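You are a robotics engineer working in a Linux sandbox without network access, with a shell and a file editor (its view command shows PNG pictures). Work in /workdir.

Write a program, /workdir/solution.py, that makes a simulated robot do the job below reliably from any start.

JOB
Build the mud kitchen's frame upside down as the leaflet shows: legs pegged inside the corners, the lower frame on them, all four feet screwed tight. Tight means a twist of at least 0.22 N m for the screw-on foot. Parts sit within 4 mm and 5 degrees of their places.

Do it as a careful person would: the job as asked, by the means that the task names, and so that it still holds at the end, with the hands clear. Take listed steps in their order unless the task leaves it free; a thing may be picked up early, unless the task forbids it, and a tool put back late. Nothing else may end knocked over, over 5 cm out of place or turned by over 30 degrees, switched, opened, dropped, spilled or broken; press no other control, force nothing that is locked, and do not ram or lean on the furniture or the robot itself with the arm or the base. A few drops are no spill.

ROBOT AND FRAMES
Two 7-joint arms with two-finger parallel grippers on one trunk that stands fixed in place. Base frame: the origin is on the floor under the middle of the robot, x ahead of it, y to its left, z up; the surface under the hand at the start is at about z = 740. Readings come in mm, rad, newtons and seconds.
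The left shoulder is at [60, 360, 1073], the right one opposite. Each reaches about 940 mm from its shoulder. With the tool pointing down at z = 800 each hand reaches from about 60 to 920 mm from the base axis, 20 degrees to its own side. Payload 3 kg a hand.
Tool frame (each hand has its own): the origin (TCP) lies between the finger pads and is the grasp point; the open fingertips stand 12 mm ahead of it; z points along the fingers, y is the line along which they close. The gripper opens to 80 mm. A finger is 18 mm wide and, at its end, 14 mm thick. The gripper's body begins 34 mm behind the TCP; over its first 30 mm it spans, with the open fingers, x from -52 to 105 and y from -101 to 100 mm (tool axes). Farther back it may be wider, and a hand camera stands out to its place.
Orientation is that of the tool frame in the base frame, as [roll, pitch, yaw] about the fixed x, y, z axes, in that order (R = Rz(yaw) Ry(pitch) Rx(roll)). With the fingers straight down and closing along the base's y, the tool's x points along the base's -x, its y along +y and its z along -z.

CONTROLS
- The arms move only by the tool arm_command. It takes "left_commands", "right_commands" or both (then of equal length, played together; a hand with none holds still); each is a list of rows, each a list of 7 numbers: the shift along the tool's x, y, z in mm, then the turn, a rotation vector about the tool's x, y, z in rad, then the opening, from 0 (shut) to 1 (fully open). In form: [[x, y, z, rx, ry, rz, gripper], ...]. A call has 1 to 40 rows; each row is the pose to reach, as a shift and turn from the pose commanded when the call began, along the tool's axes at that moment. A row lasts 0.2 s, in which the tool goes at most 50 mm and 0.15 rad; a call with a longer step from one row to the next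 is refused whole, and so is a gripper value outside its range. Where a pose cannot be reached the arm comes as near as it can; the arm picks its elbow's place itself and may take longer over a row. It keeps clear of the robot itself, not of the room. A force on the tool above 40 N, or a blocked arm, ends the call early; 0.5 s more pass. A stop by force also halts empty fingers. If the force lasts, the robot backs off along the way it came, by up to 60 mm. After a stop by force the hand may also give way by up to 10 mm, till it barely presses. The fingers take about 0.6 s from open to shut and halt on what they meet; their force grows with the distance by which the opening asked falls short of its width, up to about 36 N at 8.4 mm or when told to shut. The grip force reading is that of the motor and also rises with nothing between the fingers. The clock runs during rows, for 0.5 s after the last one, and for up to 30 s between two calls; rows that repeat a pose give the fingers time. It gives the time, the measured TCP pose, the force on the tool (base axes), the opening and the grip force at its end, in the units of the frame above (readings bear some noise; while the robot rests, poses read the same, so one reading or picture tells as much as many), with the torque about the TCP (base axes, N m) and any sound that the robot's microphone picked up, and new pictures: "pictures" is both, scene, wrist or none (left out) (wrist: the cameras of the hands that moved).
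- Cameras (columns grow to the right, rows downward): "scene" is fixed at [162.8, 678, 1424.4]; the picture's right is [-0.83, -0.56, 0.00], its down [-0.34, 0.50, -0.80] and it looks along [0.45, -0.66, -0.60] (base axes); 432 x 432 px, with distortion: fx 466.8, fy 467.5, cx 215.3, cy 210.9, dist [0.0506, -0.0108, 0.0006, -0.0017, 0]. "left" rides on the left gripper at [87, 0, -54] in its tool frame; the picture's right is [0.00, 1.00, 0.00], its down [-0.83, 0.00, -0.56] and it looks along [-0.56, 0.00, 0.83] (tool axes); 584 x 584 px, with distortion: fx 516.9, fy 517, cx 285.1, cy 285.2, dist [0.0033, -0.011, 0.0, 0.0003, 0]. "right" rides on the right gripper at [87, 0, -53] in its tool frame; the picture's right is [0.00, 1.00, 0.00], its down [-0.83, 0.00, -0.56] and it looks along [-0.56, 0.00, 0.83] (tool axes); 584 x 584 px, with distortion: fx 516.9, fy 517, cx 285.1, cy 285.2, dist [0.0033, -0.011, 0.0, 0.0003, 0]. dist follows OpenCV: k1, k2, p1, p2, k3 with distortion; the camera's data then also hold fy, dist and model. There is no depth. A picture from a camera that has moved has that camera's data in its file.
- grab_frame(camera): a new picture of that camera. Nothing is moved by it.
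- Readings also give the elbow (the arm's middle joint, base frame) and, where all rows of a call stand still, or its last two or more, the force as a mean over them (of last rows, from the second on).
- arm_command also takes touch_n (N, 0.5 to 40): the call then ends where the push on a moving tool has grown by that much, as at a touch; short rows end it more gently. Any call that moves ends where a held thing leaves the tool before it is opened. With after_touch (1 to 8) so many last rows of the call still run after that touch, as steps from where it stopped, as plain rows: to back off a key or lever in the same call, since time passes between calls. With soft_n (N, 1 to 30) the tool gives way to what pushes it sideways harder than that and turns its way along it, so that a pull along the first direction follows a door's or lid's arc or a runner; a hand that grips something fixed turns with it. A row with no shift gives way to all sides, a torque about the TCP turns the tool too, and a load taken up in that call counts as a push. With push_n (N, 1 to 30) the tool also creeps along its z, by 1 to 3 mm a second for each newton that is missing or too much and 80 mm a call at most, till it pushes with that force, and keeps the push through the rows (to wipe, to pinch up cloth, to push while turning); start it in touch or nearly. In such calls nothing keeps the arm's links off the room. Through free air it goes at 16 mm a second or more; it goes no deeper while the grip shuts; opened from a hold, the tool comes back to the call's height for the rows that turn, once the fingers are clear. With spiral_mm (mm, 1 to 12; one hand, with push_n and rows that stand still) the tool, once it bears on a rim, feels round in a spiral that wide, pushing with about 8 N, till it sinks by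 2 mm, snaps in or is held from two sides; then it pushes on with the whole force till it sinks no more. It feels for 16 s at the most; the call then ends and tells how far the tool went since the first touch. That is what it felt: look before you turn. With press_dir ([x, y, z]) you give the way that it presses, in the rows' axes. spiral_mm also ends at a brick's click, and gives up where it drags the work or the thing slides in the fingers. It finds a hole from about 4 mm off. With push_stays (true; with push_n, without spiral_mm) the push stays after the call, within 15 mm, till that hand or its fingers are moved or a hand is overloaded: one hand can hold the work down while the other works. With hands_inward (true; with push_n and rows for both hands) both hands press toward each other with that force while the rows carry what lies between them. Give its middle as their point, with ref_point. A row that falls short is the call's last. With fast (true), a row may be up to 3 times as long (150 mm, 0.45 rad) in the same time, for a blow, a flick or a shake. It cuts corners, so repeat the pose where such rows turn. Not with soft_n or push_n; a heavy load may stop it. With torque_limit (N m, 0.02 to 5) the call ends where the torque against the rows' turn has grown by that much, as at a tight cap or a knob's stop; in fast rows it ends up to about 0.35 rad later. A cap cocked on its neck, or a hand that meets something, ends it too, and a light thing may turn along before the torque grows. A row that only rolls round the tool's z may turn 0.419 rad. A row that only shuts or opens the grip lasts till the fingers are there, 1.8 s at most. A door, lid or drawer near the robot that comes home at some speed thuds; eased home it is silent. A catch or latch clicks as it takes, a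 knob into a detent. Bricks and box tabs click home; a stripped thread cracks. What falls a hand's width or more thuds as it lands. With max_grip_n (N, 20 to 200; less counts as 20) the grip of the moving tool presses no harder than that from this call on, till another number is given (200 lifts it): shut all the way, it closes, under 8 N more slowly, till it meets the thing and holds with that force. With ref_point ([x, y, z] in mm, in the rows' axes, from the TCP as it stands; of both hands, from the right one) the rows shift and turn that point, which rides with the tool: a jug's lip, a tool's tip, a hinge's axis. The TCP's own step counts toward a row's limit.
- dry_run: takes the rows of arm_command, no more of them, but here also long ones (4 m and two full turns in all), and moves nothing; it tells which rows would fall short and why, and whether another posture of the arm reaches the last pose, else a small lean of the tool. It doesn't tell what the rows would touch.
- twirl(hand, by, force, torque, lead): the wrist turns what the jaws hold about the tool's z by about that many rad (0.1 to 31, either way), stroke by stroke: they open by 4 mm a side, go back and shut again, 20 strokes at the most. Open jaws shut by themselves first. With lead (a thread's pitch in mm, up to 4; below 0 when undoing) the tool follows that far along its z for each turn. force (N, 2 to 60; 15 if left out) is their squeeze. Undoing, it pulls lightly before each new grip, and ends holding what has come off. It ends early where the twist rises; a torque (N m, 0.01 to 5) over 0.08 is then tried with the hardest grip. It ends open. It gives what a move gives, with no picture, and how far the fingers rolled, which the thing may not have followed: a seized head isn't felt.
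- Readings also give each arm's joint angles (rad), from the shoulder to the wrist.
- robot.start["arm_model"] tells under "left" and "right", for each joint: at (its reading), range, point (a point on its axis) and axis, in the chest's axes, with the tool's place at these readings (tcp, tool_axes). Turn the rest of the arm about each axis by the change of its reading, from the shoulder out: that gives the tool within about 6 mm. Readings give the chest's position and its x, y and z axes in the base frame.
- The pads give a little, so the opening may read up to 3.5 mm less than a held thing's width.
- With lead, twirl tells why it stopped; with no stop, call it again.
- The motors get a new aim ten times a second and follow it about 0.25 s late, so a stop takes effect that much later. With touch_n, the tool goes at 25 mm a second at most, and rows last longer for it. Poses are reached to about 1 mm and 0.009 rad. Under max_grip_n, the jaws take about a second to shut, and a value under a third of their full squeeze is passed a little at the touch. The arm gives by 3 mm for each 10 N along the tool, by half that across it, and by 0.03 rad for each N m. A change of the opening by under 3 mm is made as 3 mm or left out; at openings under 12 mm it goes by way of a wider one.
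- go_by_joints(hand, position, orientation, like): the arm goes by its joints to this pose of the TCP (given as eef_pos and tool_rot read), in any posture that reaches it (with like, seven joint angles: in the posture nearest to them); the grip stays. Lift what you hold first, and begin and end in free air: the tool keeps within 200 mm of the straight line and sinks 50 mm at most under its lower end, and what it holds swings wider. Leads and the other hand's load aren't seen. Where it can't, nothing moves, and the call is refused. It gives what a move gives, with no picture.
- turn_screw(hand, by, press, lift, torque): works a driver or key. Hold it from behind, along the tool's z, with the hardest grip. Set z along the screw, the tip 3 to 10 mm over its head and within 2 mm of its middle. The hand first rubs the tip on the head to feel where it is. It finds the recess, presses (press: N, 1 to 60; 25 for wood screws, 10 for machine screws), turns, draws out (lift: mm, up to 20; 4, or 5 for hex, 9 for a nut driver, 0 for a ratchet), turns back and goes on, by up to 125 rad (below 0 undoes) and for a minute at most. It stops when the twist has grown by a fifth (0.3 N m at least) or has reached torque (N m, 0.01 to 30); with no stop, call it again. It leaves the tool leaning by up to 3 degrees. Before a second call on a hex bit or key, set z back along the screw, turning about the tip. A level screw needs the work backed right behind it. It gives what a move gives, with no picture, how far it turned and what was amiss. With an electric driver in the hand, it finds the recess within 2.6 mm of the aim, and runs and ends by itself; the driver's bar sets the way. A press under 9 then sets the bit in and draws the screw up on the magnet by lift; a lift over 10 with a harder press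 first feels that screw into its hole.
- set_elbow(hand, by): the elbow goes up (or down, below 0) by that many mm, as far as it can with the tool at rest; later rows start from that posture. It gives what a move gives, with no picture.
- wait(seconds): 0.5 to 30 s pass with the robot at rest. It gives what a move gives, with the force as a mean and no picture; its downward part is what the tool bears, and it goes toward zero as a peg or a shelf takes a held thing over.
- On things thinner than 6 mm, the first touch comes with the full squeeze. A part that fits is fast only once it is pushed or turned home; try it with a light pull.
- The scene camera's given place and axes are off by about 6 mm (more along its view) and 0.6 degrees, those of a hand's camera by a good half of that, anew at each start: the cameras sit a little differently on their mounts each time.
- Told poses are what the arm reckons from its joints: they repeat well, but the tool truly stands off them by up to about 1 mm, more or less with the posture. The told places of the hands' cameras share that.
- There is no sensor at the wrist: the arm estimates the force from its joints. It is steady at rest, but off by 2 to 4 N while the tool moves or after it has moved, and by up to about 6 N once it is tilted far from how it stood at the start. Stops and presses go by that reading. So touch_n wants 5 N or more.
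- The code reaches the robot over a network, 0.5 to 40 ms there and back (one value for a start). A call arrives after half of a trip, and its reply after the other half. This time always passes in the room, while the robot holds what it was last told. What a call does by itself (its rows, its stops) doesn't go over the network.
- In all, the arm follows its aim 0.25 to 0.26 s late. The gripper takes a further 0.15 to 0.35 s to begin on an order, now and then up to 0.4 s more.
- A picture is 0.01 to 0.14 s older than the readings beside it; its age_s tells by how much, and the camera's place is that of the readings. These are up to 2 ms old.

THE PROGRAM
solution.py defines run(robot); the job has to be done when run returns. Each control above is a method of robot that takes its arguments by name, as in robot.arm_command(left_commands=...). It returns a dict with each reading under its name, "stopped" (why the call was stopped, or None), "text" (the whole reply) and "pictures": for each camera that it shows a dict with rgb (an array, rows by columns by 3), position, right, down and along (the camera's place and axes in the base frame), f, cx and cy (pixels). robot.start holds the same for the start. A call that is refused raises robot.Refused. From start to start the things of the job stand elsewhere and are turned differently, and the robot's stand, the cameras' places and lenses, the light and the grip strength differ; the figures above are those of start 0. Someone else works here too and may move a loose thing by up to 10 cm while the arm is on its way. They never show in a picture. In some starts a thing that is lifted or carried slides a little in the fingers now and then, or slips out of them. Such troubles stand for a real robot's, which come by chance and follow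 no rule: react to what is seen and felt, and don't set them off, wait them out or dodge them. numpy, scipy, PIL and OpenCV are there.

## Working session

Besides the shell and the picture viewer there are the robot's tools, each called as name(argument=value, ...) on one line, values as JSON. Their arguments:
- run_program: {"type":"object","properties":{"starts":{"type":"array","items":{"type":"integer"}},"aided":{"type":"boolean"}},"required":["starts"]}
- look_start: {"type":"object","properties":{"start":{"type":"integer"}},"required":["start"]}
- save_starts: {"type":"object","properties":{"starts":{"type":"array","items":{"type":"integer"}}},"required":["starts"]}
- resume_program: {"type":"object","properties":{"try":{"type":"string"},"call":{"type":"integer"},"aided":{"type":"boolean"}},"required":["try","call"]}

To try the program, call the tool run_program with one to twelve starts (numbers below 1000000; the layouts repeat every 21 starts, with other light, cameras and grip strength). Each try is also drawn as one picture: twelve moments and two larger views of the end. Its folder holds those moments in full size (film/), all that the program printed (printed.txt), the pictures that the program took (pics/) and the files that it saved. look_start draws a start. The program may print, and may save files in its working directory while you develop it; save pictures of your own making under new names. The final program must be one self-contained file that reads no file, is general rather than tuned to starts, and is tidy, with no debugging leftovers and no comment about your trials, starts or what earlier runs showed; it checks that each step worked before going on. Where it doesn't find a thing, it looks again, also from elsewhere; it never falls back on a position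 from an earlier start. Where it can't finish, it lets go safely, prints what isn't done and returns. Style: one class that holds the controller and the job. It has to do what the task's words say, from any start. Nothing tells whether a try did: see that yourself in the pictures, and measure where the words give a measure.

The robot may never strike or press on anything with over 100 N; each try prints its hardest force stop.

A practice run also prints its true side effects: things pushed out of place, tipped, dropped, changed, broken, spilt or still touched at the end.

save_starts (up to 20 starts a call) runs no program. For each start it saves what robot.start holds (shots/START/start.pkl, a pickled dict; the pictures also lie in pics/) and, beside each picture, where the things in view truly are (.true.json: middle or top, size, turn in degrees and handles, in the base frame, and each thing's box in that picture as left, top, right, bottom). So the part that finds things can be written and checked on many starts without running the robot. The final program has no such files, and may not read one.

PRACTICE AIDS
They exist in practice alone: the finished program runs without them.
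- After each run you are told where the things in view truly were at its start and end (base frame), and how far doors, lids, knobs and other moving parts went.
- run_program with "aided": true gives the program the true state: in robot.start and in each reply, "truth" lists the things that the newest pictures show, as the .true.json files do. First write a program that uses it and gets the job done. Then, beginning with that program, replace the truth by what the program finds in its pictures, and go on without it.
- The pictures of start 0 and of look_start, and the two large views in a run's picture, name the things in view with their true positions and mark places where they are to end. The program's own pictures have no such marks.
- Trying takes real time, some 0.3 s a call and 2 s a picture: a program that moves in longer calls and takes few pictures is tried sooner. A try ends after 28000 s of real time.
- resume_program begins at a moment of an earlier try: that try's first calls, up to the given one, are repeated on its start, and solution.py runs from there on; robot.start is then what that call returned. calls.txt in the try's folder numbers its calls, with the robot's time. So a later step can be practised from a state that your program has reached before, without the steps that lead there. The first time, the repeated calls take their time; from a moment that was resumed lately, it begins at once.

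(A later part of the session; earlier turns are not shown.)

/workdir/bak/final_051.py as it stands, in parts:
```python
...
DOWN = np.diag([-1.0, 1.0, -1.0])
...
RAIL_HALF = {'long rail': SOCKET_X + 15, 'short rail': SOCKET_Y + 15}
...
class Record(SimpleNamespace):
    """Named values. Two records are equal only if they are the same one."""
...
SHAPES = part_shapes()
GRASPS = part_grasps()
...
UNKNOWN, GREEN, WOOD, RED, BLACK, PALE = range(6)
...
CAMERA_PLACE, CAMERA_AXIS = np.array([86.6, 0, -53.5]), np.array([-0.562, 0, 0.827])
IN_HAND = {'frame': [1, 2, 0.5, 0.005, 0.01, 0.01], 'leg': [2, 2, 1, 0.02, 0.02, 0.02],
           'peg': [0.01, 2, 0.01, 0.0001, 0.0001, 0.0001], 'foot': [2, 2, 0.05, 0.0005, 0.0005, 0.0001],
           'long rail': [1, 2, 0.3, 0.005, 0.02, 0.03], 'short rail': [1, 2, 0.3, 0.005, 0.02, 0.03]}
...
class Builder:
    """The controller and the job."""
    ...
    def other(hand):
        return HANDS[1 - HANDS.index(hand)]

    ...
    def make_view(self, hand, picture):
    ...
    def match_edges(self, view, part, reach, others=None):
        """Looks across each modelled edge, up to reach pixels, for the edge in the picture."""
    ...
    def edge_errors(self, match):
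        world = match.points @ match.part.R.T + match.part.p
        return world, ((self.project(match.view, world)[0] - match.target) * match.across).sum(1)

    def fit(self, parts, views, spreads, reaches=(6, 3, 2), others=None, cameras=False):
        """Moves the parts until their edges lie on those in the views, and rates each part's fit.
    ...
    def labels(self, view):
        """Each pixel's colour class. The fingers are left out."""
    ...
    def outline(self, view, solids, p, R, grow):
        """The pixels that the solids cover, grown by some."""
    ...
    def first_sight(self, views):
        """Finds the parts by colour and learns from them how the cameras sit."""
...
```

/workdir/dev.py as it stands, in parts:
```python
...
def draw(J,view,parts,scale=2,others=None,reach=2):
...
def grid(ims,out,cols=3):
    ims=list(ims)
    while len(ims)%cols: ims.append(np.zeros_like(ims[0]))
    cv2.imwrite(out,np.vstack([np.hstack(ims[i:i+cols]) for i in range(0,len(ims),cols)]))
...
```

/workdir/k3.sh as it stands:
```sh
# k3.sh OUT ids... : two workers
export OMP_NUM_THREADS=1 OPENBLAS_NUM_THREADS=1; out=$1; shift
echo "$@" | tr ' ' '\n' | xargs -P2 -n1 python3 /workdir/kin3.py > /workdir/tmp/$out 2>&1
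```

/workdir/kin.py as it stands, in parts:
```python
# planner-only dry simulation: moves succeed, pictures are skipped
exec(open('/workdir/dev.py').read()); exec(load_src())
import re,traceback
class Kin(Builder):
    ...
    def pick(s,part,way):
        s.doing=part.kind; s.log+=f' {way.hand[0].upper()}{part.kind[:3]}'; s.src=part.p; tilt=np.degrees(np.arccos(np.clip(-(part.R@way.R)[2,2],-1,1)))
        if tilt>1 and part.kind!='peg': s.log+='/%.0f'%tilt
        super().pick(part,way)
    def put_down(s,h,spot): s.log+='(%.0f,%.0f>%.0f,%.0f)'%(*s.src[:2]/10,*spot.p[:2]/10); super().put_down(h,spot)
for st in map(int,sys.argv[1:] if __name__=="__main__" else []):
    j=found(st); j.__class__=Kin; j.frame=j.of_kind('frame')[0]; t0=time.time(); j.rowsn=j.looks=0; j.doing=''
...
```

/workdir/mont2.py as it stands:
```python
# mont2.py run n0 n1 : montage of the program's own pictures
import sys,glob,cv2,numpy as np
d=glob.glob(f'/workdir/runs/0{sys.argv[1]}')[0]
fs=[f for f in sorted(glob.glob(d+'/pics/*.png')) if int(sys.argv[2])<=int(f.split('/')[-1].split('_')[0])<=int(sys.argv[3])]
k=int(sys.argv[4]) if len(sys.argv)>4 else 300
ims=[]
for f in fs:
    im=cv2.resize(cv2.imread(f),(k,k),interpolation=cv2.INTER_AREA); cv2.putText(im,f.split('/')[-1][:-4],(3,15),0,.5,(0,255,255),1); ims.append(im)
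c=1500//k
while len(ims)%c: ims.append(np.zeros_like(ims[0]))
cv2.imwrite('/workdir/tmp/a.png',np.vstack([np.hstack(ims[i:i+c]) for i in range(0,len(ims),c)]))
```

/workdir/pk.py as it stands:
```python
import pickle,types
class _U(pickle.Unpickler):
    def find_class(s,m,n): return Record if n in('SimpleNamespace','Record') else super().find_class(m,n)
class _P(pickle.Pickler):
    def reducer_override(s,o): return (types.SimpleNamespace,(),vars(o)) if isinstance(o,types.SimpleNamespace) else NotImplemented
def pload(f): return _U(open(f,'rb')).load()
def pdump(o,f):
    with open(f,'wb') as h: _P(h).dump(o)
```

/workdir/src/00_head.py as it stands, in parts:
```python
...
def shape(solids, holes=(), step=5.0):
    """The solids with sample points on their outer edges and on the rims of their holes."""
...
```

View /workdir/runs/051_start105/film.png

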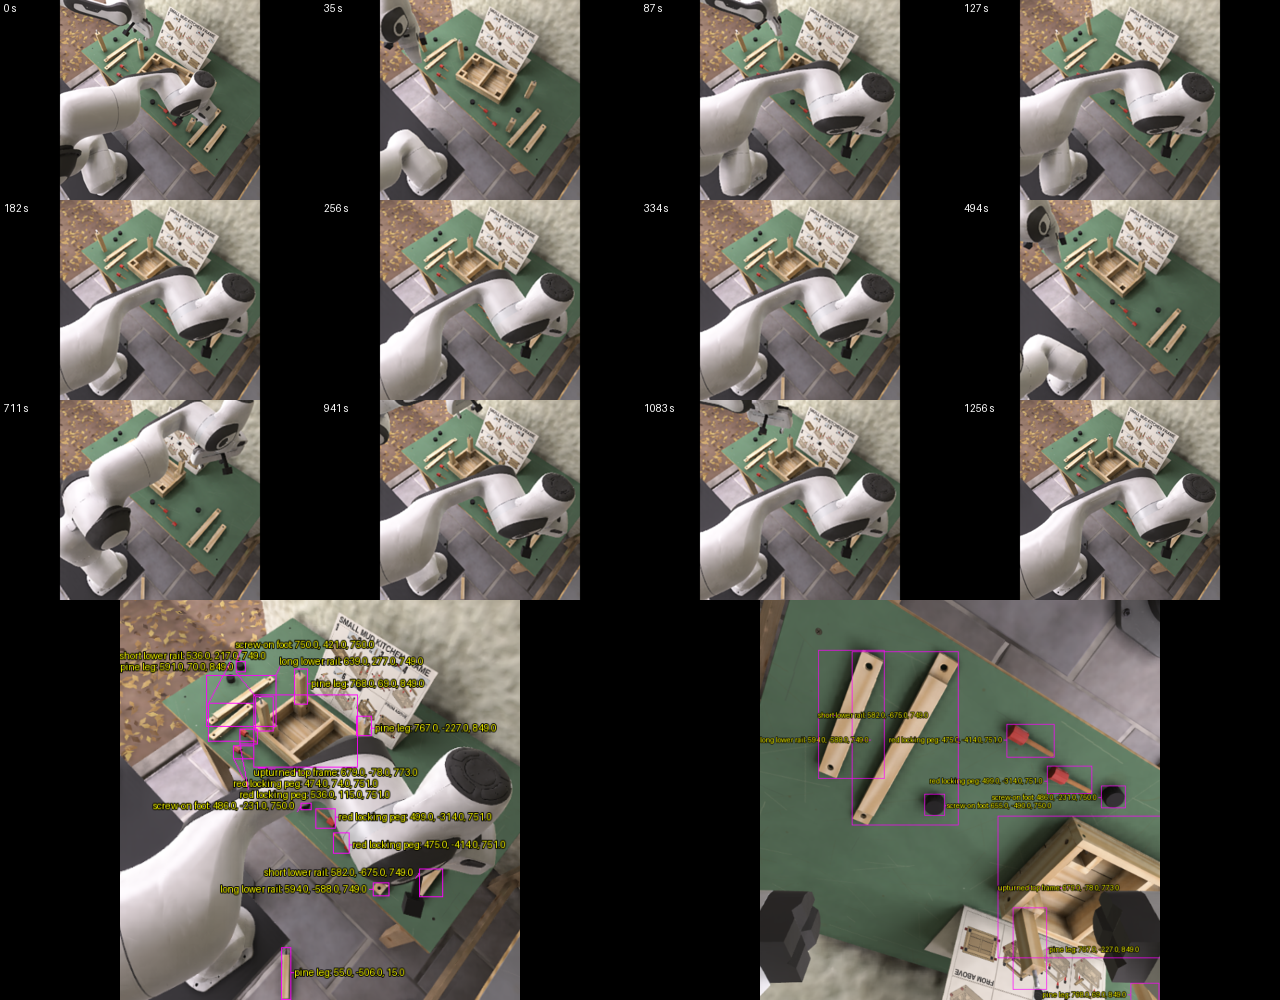

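```bash
cd /workdir && awk '$2>170 && $2<275' runs/051_start105/calls.txt | tr '\n' ';' ; echo; cat runs/051_start105/printed.txt; ls runs/051_start105/pics | grep png | sed -n 30,60p | tr '\n' ' '
```

```text
94 170.5 s arm_command;95 173.4 s arm_command;96 174.5 s arm_command;97 175.7 s arm_command;98 177.6 s arm_command;99 177.6 s grab_frame;100 181.5 s arm_command;101 184.8 s arm_command;102 184.9 s grab_frame;103 186.1 s arm_command;104 187.6 s arm_command;105 188.9 s arm_command;106 190.0 s arm_command;107 191.2 s arm_command;108 191.2 s grab_frame;109 194.0 s arm_command;110 194.1 s grab_frame;111 194.9 s arm_command;112 200.2 s arm_command;113 202.9 s arm_command;114 204.0 s arm_command;115 205.2 s arm_command;116 206.3 s arm_command;117 206.4 s grab_frame;118 210.3 s arm_command;119 212.5 s arm_command;120 212.5 s grab_frame;121 214.3 s arm_command;122 215.3 s arm_command;123 216.6 s arm_command;124 218.3 s arm_command;125 219.4 s arm_command;126 219.5 s grab_frame;127 223.3 s arm_command;128 223.3 s grab_frame;129 224.3 s arm_command;130 229.4 s arm_command;131 231.8 s arm_command;132 233.6 s arm_command;133 234.7 s arm_command;134 236.7 s arm_command;135 236.7 s grab_frame;136 240.2 s arm_command;137 242.8 s arm_command;138 243.6 s set_elbow;139 244.5 s set_elbow;140 245.3 s set_elbow;141 245.3 s grab_frame;142 246.4 s arm_command;143 248.1 s arm_command;144 249.4 s arm_command;145 251.3 s arm_command;146 252.4 s arm_command;147 252.5 s grab_frame;148 254.2 s arm_command;149 256.2 s arm_command;150 260.0 s arm_command;151 260.0 s grab_frame;152 261.9 s arm_command;153 262.0 s grab_frame;154 264.1 s arm_command;155 264.2 s grab_frame;156 266.4 s arm_command;157 266.4 s grab_frame;158 271.1 s arm_command;159 271.2 s grab_frame;160 272.7 s arm_command;161 272.7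 s grab_frame;162 274.4 s arm_command;163 274.4 s grab_frame;
setback: the leg isn't between the fingers as it should be
setback: a leg is missing
setback: a leg is missing
setback: a leg is missing
setback: a leg is missing
setback: a leg is missing
not done: 1 of 4 for 'leg', 4 of 4 for 'peg', 2 of 2 for 'long rail', 2 of 2 for 'short rail', 4 of 4 for 'foot'
093_right.png 099_right.png 103_left.png 110_left.png 112_left.png 120_left.png 124_right.png 131_right.png 133_right.png 141_right.png 144_left.png 151_left.png 153_left.png 161_left.png 168_right.png 174_right.png 179_left.png 181_left.png 183_left.png 185_left.png 188_left.png 190_left.png 192_left.png 194_left.png 197_right.png 200_right.png 202_right.png 204_right.png 206_right.png 208_right.png 210_right.png 
```

```bash
cd /workdir && python3 mont2.py 51_start105 168 200 370 && cat runs/051_start105/pics/174_right.json | head -c 900; echo; cat runs/051_start105/pics/168_right.json | head -c 900
```

```text
{"position": [426.8, -551.3, 993.2], "right": [-0.2667, 0.9638, -0.0022], "down": [0.7971, 0.2218, 0.5616], "along": [0.5418, 0.148, -0.8274], "f": 516.9, "cx": 285.1, "cy": 285.2, "fy": 517.0, "dist": [0.0033, -0.011, 0.0, 0.0003, 0], "model": "radial", "age_s": 0.03}
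{"position": [401.8, -558.7, 1072.1], "right": [-0.2759, 0.9612, -0.0024], "down": [0.7951, 0.2296, 0.5614], "along": [0.5401, 0.153, -0.8276], "f": 516.9, "cx": 285.1, "cy": 285.2, "fy": 517.0, "dist": [0.0033, -0.011, 0.0, 0.0003, 0], "model": "radial", "age_s": 0.038}
```

View /workdir/tmp/a.png

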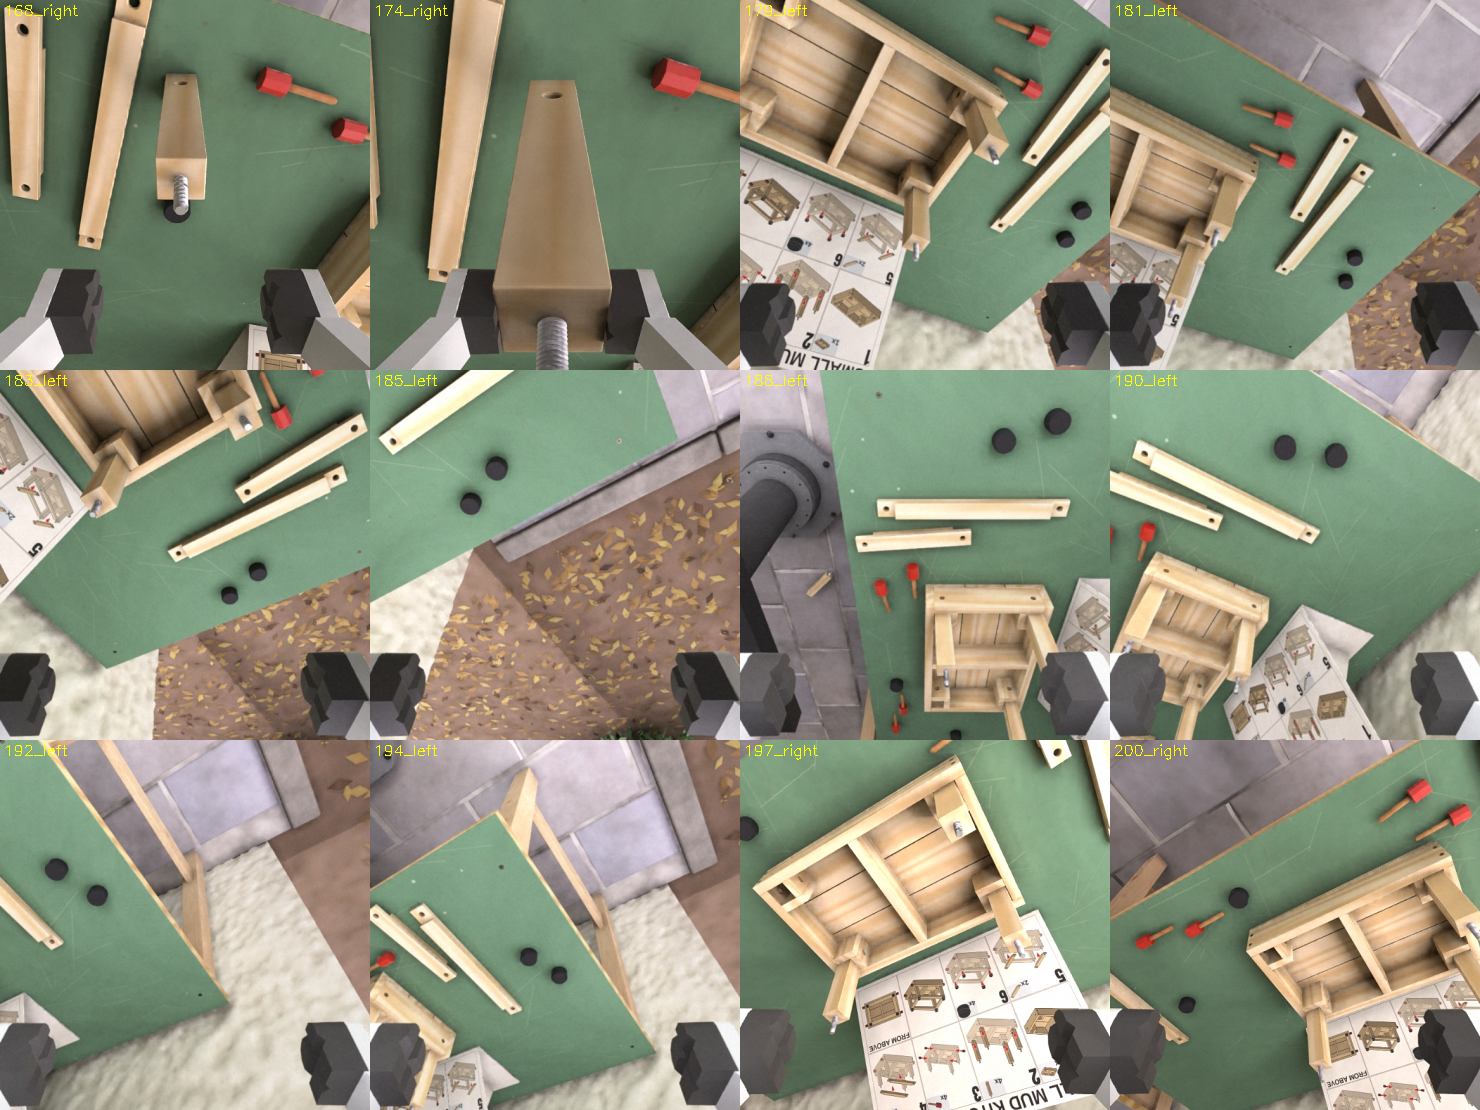

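```bash
cd /workdir && cat > ends.py <<'E'
# ends.py run starts... : the two large end views of each try
import sys,cv2,numpy as np
ims=[]
for s in sys.argv[2:]:
    im=cv2.imread(f'/workdir/runs/0{sys.argv[1]}_start{s}/film.png')[600:]
    a=np.hstack([im[:,120:520],im[:,760:1160]]); cv2.putText(a,s,(3,25),0,.9,(0,0,255),2); ims.append(a)
while len(ims)%2: ims.append(np.zeros_like(ims[0]))
cv2.imwrite('/workdir/tmp/b.png',np.vstack([np.hstack(ims[i:i+2]) for i in range(0,len(ims),2)]))
E
ls runs/051_start108/film | tr '\n' ' '; ls runs/051_start108/pics | grep png | tr '\n' ' ' | cut -c1-4000
```

```text
00_0s.png 01_35s.png 02_106s.png 03_152s.png 04_250s.png 05_363s.png 06_561s.png 07_776s.png 08_1004s.png 09_1181s.png 10_1380s.png 11_1555s.png 000_left.png 000_right.png 000_scene.png 005_left.png 008_left.png 010_left.png 013_left.png 016_left.png 018_left.png 020_left.png 023_left.png 025_right.png 028_right.png 030_right.png 033_right.png 035_right.png 038_right.png 040_right.png 042_right.png 045_right.png 052_right.png 055_right.png 062_right.png 067_left.png 074_left.png 076_left.png 082_left.png 086_left.png 099_left.png 1001_left.png 1003_left.png 1005_left.png 1007_left.png 1009_left.png 1012_left.png 1014_right.png 1016_right.png 1018_right.png 101_left.png 1020_right.png 1022_right.png 1024_right.png 1026_right.png 1028_right.png 103_left.png 105_left.png 108_left.png 110_left.png 112_left.png 114_left.png 117_right.png 119_right.png 121_right.png 123_right.png 126_right.png 128_right.png 130_right.png 132_right.png 135_left.png 141_left.png 149_left.png 151_left.png 153_left.png 156_left.png 158_left.png 160_left.png 162_left.png 164_left.png 167_right.png 169_right.png 171_right.png 173_right.png 175_right.png 177_right.png 179_right.png 182_right.png 185_left.png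 191_left.png 193_left.png 198_left.png 201_left.png 207_left.png 209_left.png 214_left.png 218_left.png 224_left.png 226_left.png 233_left.png 236_left.png 242_left.png 244_left.png 251_left.png 254_left.png 260_left.png 262_left.png 270_left.png 272_left.png 278_left.png 280_left.png 288_left.png 292_right.png 298_right.png 301_right.png 308_right.png 310_right.png 317_right.png 319_right.png 326_right.png 328_right.png 334_right.png 337_right.png 341_right.png 350_right.png 352_right.png 359_right.png 361_right.png 365_right.png 374_right.png 378_left.png 384_left.png 386_left.png 390_left.png 399_left.png 405_left.png 411_left.png 413_left.png 417_left.png 426_left.png 431_right.png 436_right.png 442_right.png 444_right.png 448_right.png 452_right.png 462_right.png 465_left.png 467_left.png 473_left.png 475_left.png 479_left.png 482_left.png 492_left.png 495_right.png 497_right.png 503_right.png 505_right.png 512_right.png 519_left.png 521_left.png 523_left.png 525_left.png 527_left.png 529_left.png 531_left.png 533_left.png 535_right.png 537_right.png 539_right.png 541_right.png 544_right.png 546_right.png 548_right.png 550_right.png 552_right.png 554_right.png 560_right.png 563_right.png 572_right.png 578_left.png 580_left.png 582_left.png 584_left.png 586_left.png 588_left.png 590_left.png 592_left.png 594_right.png 596_right.png 598_right.png 601_right.png 603_right.png 605_right.png 607_right.png 609_right.png 612_right.png 614_right.png 620_right.png 627_right.png 633_left.png 635_left.png 638_left.png 640_left.png 642_left.png 644_left.png 646_left.png 648_left.png 650_right.png 652_right.png 654_right.png 656_right.png 658_right.png 660_right.png 662_right.png 664_right.png 666_right.png 668_right.png 675_right.png 678_right.png 682_right.png 685_right.png 698_right.png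 701_left.png 703_left.png 709_left.png 711_left.png 715_left.png 718_left.png 732_left.png 736_right.png 742_right.png 745_right.png 795_right.png 798_right.png 804_right.png 807_right.png 857_right.png 860_left.png 866_left.png 868_left.png 932_left.png 934_left.png 940_left.png 942_left.png 994_left.png 997_left.png 999_left.png 
```

```bash
cd /workdir && cat > pick.py <<'E'
# pick.py run size n... : montage of chosen pictures
import sys,glob,cv2,numpy as np
k=int(sys.argv[2]); ims=[]
for n in sys.argv[3:]:
    f=glob.glob(f'/workdir/runs/0{sys.argv[1]}/pics/{int(n):03d}_*.png')[0]
    im=cv2.resize(cv2.imread(f),(k,k),interpolation=cv2.INTER_AREA); cv2.putText(im,f.split('/')[-1][:-4],(3,15),0,.5,(0,255,255),1); ims.append(im)
c=1500//k
while len(ims)%c: ims.append(np.zeros_like(ims[0]))
cv2.imwrite('/workdir/tmp/a.png',np.vstack([np.hstack(ims[i:i+c]) for i in range(0,len(ims),c)]))
E
python3 pick.py 51_start108 370 503 505 512 554 560 563 572 614 620 627 668 675 678 682 685 698
```

```text
(no output)
```

View /workdir/tmp/a.png

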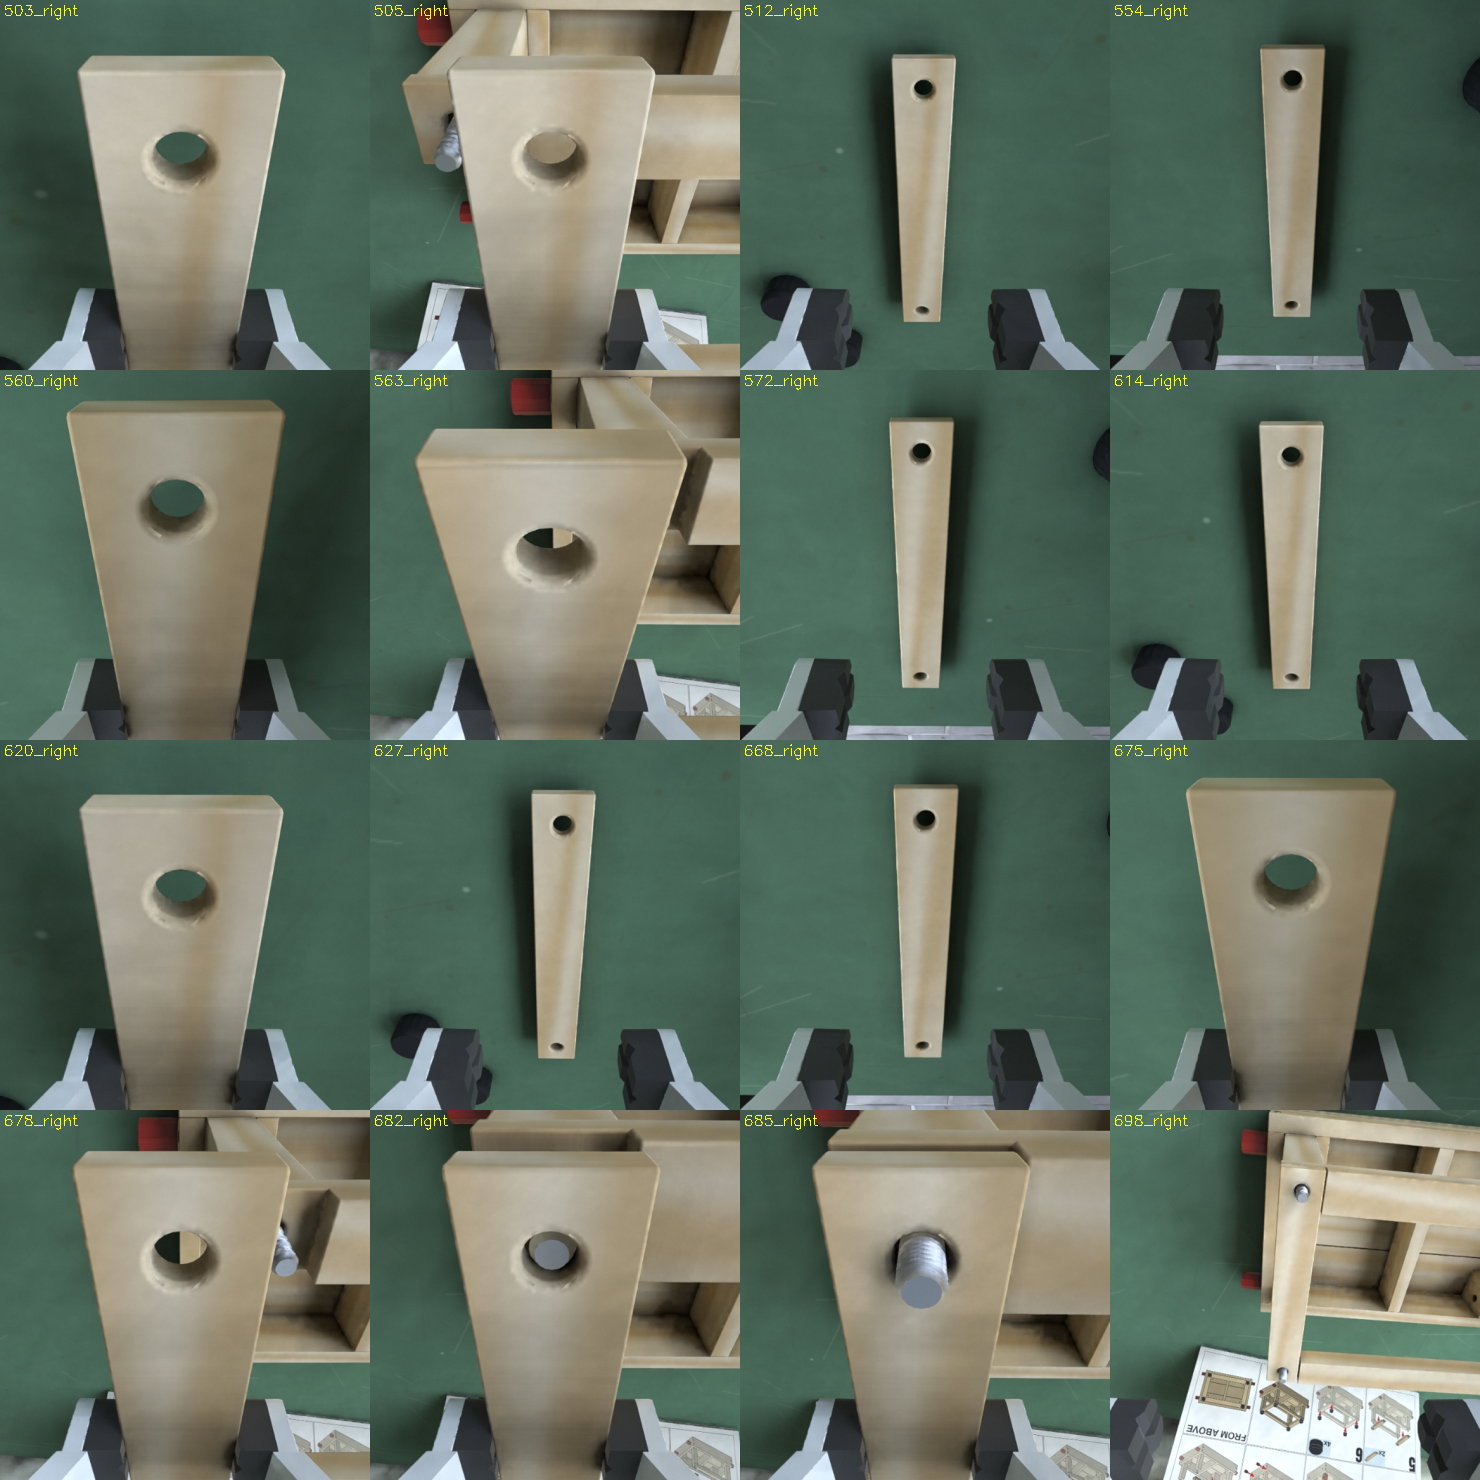

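```bash
cd /workdir && ls *.py | tr '\n' ' '; cat > railq.py <<'E'
# railq.py : gathers pictures with a held rail
import sys,glob,json,pickle,cv2,numpy as np
from multiprocessing import Pool
def one(f):
    im=cv2.imread(f)
    if im.shape[0]!=584: return None
    s=cv2.resize(im,(73,73),interpolation=cv2.INTER_AREA).astype(float)
    wood=(s[...,2]>s[...,1]*0.99)&(s[...,2]>s[...,0]*1.05)&(s[...,2]>70)
    dark=s.max(2)<80
    if wood[68:73,28:43].mean()>0.9 and wood[16:24,24:46].mean()>0.9 and wood[40:56,26:45].mean()>0.9 and dark[62:68,19:22].mean()>0.4 and dark[62:68,49:52].mean()>0.4:
        return f
fs=sorted(glob.glob('runs/048_start*/pics/*.png')+glob.glob('runs/051_start*/pics/*.png'))
with Pool(4) as p: r=[f for f in p.map(one,fs,50) if f]
print(len(fs),len(r)); pickle.dump(r,open('tmp/railpics.pkl','wb'))
import collections; print(collections.Counter(f.split('/')[1] for f in r))
E
nproc; python3 railq.py
```

```text
base.py dev.py devtail.py ends.py ex1.py ex10.py ex11.py ex12.py ex13.py ex2.py ex3.py ex4.py ex5.py ex6.py ex7.py ex8.py ex9.py exlib.py kin.py kin2.py kin3.py layouts.py mkr.py mont.py mont2.py pick.py pk.py s0.py sab.py show.py solution.py stats.py sub.py sv.py 2
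3836 174
Counter({'051_start106': 16, '051_start108': 16, '051_start97': 14, '051_start99': 14, '051_start107': 12, '048_start96': 10, '048_start90': 8, '048_start95': 8, '051_start100': 8, '048_start88': 7, '051_start103': 7, '051_start104': 7, '051_start98': 7, '048_start92': 6, '048_start93': 6, '048_start94': 6, '051_start101': 6, '051_start102': 6, '048_start86': 4, '048_start91': 4, '048_start89': 2})
```

```bash
cd /workdir && cat exlib.py | head -60; cat dev.py | head -60; cat mkr.py; ls shots | tr '\n' ' '
```

```text
FLAT=[5,5,.1,.001,.001,.1]
def setup(robot):
    b=Dev(robot)
    b.parts=[Record(kind=k,p=np.array(p),R=turn(Z*y)) for k,p,y in P0]
    b.mount={h:np.array(m) for h,m in M0.items()}
    return b
def hold(b,h,part):
    p,R=b.tool(h); part.in_hand=((part.p-p)@R,R.T@part.R); b.held[h]=part
def tool_for(part,p,R):
    T=R@part.in_hand[1].T; return p-T@part.in_hand[0],T
def carry(b,h,poses,step,**k):
    part=b.held[h]; stops=[b.tool(h)]+[tool_for(part,*q) for q in poses]
    pcs=[b.line(a,c,step) for a,c in zip(stops,stops[1:])]
    return b.follow(h,*(np.concatenate(x) for x in zip(*pcs)),**k)
def leg_in(b,h,leg,sx,sy,gyaw,err=(0,0),diag=(1,1)):
    fr=b.parts[0]
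    b.opening[h]=52
    R=aim(heading(leg.R[:,0])+gyaw)
    assert b.travel(h,leg.p+260*Z,R)
    v=b.look(h); p0=leg.p.copy(); b.fit([leg],[v],[FLAT]); print('leg',leg.p-p0,leg.quality,leg.support)
    R=aim(heading(leg.R[:,0])+gyaw)
    b.move(h,leg.p+215*Z,R); b.move(h,leg.p+168*Z,R,step=20)
    b.set_jaws(h,0)
    hold(b,h,leg)
    b.shift(h,40*Z,step=20)
    v=b.look(h); old=leg.in_hand
    b.fit([leg],[v],[[2,2,2,.02,.02,.02]],reaches=(8,4,2)); hold(b,h,leg); print('in hand',old[0],leg.in_hand[0],turn_of(leg.in_hand[1]@old[1].T)/DEG,leg.quality)
    def sc(k):
        s=b.posture(h,*tool_for(leg,fr.p+fr.R@[SOCKET_X*sx,SOCKET_Y*sy,FRAME_TOP],fr.R@turn(Z*np.pi*k))); return min(s.slack,40)-abs(s.twist)
    k=max((0,1),key=sc); d=np.array([*diag,0.])
    def at(lean,inset,z):
        T=fr.R@turn(np.cross(Z,d)*lean*DEG)
        corner=fr.p+fr.R@([SOCKET_X*sx+err[0],SOCKET_Y*sy+err[1],FRAME_TOP+z]+d*(15.5-inset))
        return corner-T@d*15,T@turn(Z*np.pi*k)
    def rel(): 
        q=((leg.p+leg.R@turn(Z*np.pi*k)@d*15)-fr.p)@fr.R-[SOCKET_X*sx,SOCKET_Y*sy,FRAME_TOP]-d*15.5; print('  corner',q,fr.R.T@leg.R[:,2]/DEG); return q
    assert b.travel(h,*tool_for(leg,*at(12,4.5,22)))
    v=b.look(h); p0=fr.p.copy(); b.fit([fr],[v],[[3,3,.5,.003,.003,.005]],reaches=(6,4,2,2)); print('frame',fr.p-p0,fr.quality,fr.support)
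    carry(b,h,[at(12,4.5,4)],20)
    st=carry(b,h,[at(12,4.5,-3.3),at(12,-5,-3.3),at(12,-5,-7),at(8,-4,-9),at(4,-3,-12),at(0,-1,-18)],4,touch_n=12); rel()
    carry(b,h,[at(0,.5,-59)],5,touch_n=8); z=rel()[2]
    assert z<-52
    b.held[h]=None; b.set_jaws(h,50); b.shift(h,70*Z)
    v=b.look(h); b.fit([leg,fr],[v],[[2,2,2,.02,.02,.02],[2,2,.5,.002,.002,.02]])
    loc=(leg.p-fr.p)@fr.R-[SOCKET_X*sx,SOCKET_Y*sy,FRAME_FLOOR]; print(' seen',loc,wrap(heading(leg.R[:,0])-heading(fr.R[:,0]),np.pi)/DEG,fr.R.T@leg.R[:,2]/DEG)
def peg_in(b,h,peg,sx,sy,tilt=15,err=(0,0)):
    fr=b.parts[0]; b.opening[h]=44
    def grasp(): return peg.p-16*peg.R[:,0]+4.5*Z,aim(heading(peg.R[:,0]),tilt*DEG)
    p,R=grasp(); assert b.travel(h,p+90*Z,R)
    v=b.look(h); p0=peg.p.copy(); b.fit([peg],[v],[FLAT]); print('peg',peg.p-p0,peg.quality,peg.support)
    p,R=grasp(); b.move(h,p+30*Z,R); b.move(h,p,R,step=15); b.set_jaws(h,0); hold(b,h,peg); b.shift(h,30*Z,step=20)
    v=b.look(h); old=peg.in_hand
    b.fit([peg],[v],[[2,2,2,.03,.03,.03]],reaches=(8,4,2)); hold(b,h,peg); print('in hand',old[0],peg.in_hand[0],turn_of(peg.in_hand[1]@old[1].T)/DEG,peg.quality,peg.doubt*[1,1,1,57,57,57])
    def at(gap): return fr.p+fr.R@[(180+gap)*sx,SOCKET_Y*sy+err[0],40+err[1]],fr.R@turn(Z*(np.pi if sx>0 else 0))
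    def rel(): q=(peg.p-fr.p)@fr.R-[180*sx,SOCKET_Y*sy,40]; print('  peg at',q); return q
    assert b.travel(h,*tool_for(peg,*at(75)))
    carry(b,h,[at(60)],20); rel()
    st=carry(b,h,[at(12)],4,touch_n=6); assert rel()[0]*sx<16
    b.held[h]=None; b.set_jaws(h,40); b.shift(h,fr.R[:,0]*sx*40); b.look(h); b.set_jaws(h,0)
    b.move(h,fr.p+fr.R@[(180+27+12+18)*sx,SOCKET_Y*sy,49])
import glob,pickle,json,numpy as np,cv2,sys,time
np.set_printoptions(precision=2,suppress=True,linewidth=160)
def draw(J,view,parts,scale=2,others=None,reach=2):
    im=cv2.resize(view.rgb[:,:,::-1],None,fx=scale,fy=scale,interpolation=cv2.INTER_CUBIC)
    for part in parts:
        m=J.match_edges(view,part,reach,others)
        if not len(m.points): continue
        w,e=J.edge_errors(m); px=J.project(view,w)[0]
        for q,ee,ww in zip(px,e,m.weight):
            c=(255,0,0) if ww<.1 else (0,255,0) if abs(ee)<.6 else (0,255,255) if abs(ee)<1.2 else (0,0,255)
            q=((q+.5)*scale-.5)*16
            cv2.circle(im,(int(q[0]),int(q[1])),int(14*max(1,scale*.6)),c,-1,cv2.LINE_AA,4)
    return im
def grid(ims,out,cols=3):
    ims=list(ims)
    while len(ims)%cols: ims.append(np.zeros_like(ims[0]))
    cv2.imwrite(out,np.vstack([np.hstack(ims[i:i+cols]) for i in range(0,len(ims),cols)]))
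def load_src(): 
    return ''.join(open(f).read() for f in sorted(glob.glob('/workdir/src/*.py')))
def offline(start=0):
    return Builder(Record(start=pickle.load(open(f'/workdir/shots/{start}/start.pkl','rb'))))
def load_view(j,path):
    rec,parts,mount=pload(path)
    v=Record(**rec); v.rgb=cv2.imdecode(v.rgb,1); v.image=cv2.GaussianBlur(v.rgb,(0,0),.6); v.labels=None
    j.parts=[Record(**p) for p in parts]; j.mount=mount
    return v

def survey_dir(s): return [d for d in sorted(glob.glob(f'/workdir/runs/0[12][019]_start{s}')) if int(d.split('/')[-1][:3]) in (19,20,21)][0]
def survey(s):
    j=offline(s); d=survey_dir(s)
    views=[load_view(j,f) for f in sorted(glob.glob(d+'/v*.pkl'))]
    j.parts=[]; j.mount={h:np.zeros(6) for h in HANDS}
    return j,views,pickle.load(open(d+'/truth.pkl','rb'))[0]
def found(s):
    j=offline(s); j.parts,j.mount,j.table_top,off,j.table_tint=pload(f'/workdir/tmp/found{s}.pkl'); j.unseen=NOTHING; return j
def plan_map(j,extra=(),k=.28,title=''):
    im=np.full((int(900*k),int(1600*k),3),40,np.uint8)
    def poly(P,c,fill=True):
        q=cv2.convexHull(np.c_[(750-P[:,1])*k,(1230-P[:,0])*k].round().astype(np.int32))
        cv2.fillConvexPoly(im,q,c) if fill else cv2.polylines(im,[q],True,c,1)
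    poly(j.table_top.corners,(70,110,70))
    col={'frame':(90,150,200),'leg':(0,255,255),'peg':(0,0,255),'foot':(0,0,0),'leaflet':(220,220,220)}
    for p in j.parts:
        for so in (SHAPES[p.kind].solids if p.kind=='peg' else [SHAPES[p.kind].bounds]): poly(so.corners@p.R.T+p.p,col.get(p.kind,(160,210,240)))
    for p in extra: poly(SHAPES[p.kind].bounds.corners@p.R.T+p.p,(255,0,255),False)
    cv2.putText(im,title,(3,18),0,.55,(255,255,255),1)
    return im
exec(open('/workdir/pk.py').read())
# mkr.py STEPS run:call ...   dev build that picks its state by the robot's clock
import sys,glob,re
src=''.join(open(f).read() for f in sorted(glob.glob('/workdir/src/*.py')))+open('/workdir/devtail.py').read()
states={}
for a in sys.argv[2:]:
    r,n=a.split(':'); d=glob.glob(f'/workdir/runs/0{r}')[0]
    c=[(float(m[2]),{'l':'left','r':'right'}[m[3]],eval(m[4])) for l in open(d+'/log.txt') if (m:=re.match(r' #(\d+) (\d+)s \S+ (.) n\d+ p\[(.*?)\]',l)) and int(m[1])<=int(n)][-1]
    states[c]=f'{d}/s{int(n):04d}.pkl'; open(states[c]).close()
print(states)
open('/workdir/solution.py','w').write(src+f"STATES={states!r}; STEPS={sys.argv[1]}\n")
0 1 10 11 12 13 14 15 16 17 18 19 2 3 4 5 6 7 8 9 
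```

```bash
cd /workdir && cat > railq.py <<'E'
# railq.py : per try, the camera mounts and the pictures with a held rail
import sys,glob,json,pickle,cv2,numpy as np,os
os.environ['OMP_NUM_THREADS']='1'
from multiprocessing import Pool
exec(open('/workdir/bak/final_051.py').read())
CAMR=np.array([[0,1,0],[-0.827,0,-0.562],[-0.562,0,0.827]]).T
def builder(): return Builder(Record(start=pickle.load(open('/workdir/shots/0/start.pkl','rb'))))
def view_of(j,f,width=80):
    d=json.load(open(f[:-3]+'json')); d['rgb']=cv2.imread(f)[:,:,::-1]; hand=f.split('_')[-1][:-4]
    v=j.make_view(hand,d); R=v.told_R@CAMR.T; p=v.told_p-R@CAMERA_PLACE
    v.hands={hand:(p,R,width),j.other(hand):(np.array([0,0,3000.]),DOWN,80)}
    return v
def nominal(v,kind):
    p,R,_=v.hands[v.hand]; t=GRASPS[kind]; PR=R@t.R[0].T
    return Record(kind=kind,p=p-PR@t.p[0],R=PR)
def one(d):
    j=builder(); fs=sorted((f for f in glob.glob(d+'/pics/*.png') if '/000_' not in f),key=lambda f:int(f.split('/')[-1].split('_')[0]))
    j.first_sight([view_of(j,f) for f in fs[:16]]); out=[]
    for f in fs[16:]:
        v=view_of(j,f,29.6); r=nominal(v,'short rail'); p,R,_=v.hands[v.hand]
        lab=j.labels(v); inside=j.outline(v,SHAPES['short rail'].solids,r.p,r.R,0)
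        w=np.isin(lab,(WOOD,PALE))
        if w[inside&(lab!=UNKNOWN)].mean()>0.9:
            j.parts=[]; j.fit([r],[v],[np.kron(np.eye(2),R)@np.diag(np.square(IN_HAND['short rail']))@np.kron(np.eye(2),R).T],(8,5,3,2),[])
            m=j.match_edges(v,r,2,[]); good=(np.abs(j.edge_errors(m)[1])<1.2*m.zoom)&(m.weight*m.zoom>.1); L=np.abs(m.tangents[:,0])>.99
            if good[L].mean()>0.55: out.append(f)
    return d,(j.mount,j.table_tint,out)
if __name__=='__main__':
    with Pool(2) as p: r=dict(p.map(one,sorted(glob.glob('runs/048_start*')+glob.glob('runs/051_start*')),1))
    pickle.dump(r,open('tmp/railpics.pkl','wb'))
    print({d[5:]:len(x[2]) for d,x in r.items()})
E
time python3 railq.py
```

```text
{'048_start20': 0, '048_start86': 13, '048_start87': 13, '048_start88': 13, '048_start89': 11, '048_start90': 10, '048_start91': 11, '048_start92': 12, '048_start93': 11, '048_start94': 12, '048_start95': 9, '048_start96': 11, '051_start100': 11, '051_start101': 10, '051_start102': 10, '051_start103': 12, '051_start104': 10, '051_start105': 0, '051_start106': 13, '051_start107': 12, '051_start108': 13, '051_start97': 12, '051_start98': 11, '051_start99': 12}
real	4m7.176s
user	7m48.261s
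sys	0m5.236s
```

```bash
cd /workdir && cat > railq2.py <<'E'
import sys
src=open('/workdir/railq.py').read().split("if __name__")[0]
if len(sys.argv)>1: src=src.replace('/workdir/bak/final_051.py',sys.argv[1])
exec(src)
exec(open('/workdir/dev.py').read().split('def load_src')[0])
data=pickle.load(open('tmp/railpics.pkl','rb')); j=builder(); res=[]
for d,(mount,tint,fs) in data.items():
    j.mount,j.table_tint=mount,tint
    for f in fs:
        v=view_of(j,f,29.6); R=v.hands[v.hand][1]; K=np.kron(np.eye(2),R); best=None
        for kind in RAIL_HALF:
            r=nominal(v,kind); p0=r.p.copy()
            j.fit([r],[v],[K@np.diag(np.square(IN_HAND[kind]))@K.T],(8,5,3,2),[])
            if best is None or r.quality>best[0].quality: best=r,(r.p-p0)@R
        r,off=best
        m=j.match_edges(v,r,2,[]); good=(np.abs(j.edge_errors(m)[1])<1.2*m.zoom)&(m.weight*m.zoom>.1); L=np.abs(m.tangents[:,0])>.99
        res.append((r.quality,good[L].mean(),good[~L].mean(),(~L).sum(),r.kind,off,f,draw(j,v,[r],1,[])))
res.sort(key=lambda x:x[0])
print(np.quantile([x[0] for x in res],[0,.02,.05,.1,.25,.5,.75,1]))
for x in res[:14]: print('%.2f %.2f %.2f'%x[:3],*x[3:7])
grid([x[7][:500,40:540] for x in res[:6]],'tmp/a.png',3)
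E
python3 railq2.py
```

```text
[0.   0.13 0.38 0.5  0.66 0.77 0.83 1.  ]
0.00 0.47 0.00 42 long rail [ 0.06 -0.58 -0.  ] runs/048_start88/pics/070_left.png
0.00 0.47 0.00 42 long rail [ 0.06 -1.09  0.01] runs/051_start99/pics/227_left.png
0.00 0.47 0.00 42 long rail [ 0.05 -1.    0.01] runs/051_start99/pics/229_left.png
0.02 0.47 0.02 42 long rail [ 0.16 -0.61 -0.01] runs/048_start88/pics/072_left.png
0.10 0.66 0.07 30 short rail [-0.72  5.37  0.08] runs/051_start108/pics/224_left.png
0.13 0.58 0.13 30 short rail [0.14 4.61 0.09] runs/048_start87/pics/107_left.png
0.20 0.92 0.20 30 short rail [0.86 0.81 0.02] runs/051_start108/pics/505_right.png
0.24 0.91 0.24 42 long rail [0.84 1.35 0.03] runs/051_start103/pics/344_left.png
0.29 0.53 0.33 42 long rail [ 0.63  0.6  -0.  ] runs/048_start93/pics/752_right.png
0.30 0.97 0.33 30 short rail [-1.12  0.74  0.19] runs/048_start86/pics/490_right.png
0.36 0.97 0.36 42 long rail [-1.02  0.13 -0.01] runs/051_start101/pics/413_right.png
0.37 0.97 0.40 30 short rail [-0.24  0.26 -0.03] runs/051_start107/pics/400_right.png
0.37 0.97 0.42 19 short rail [ 1.56 -0.    0.14] runs/048_start91/pics/457_left.png
0.38 0.74 0.36 42 long rail [0.37 0.61 0.03] runs/051_start101/pics/409_right.png
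```

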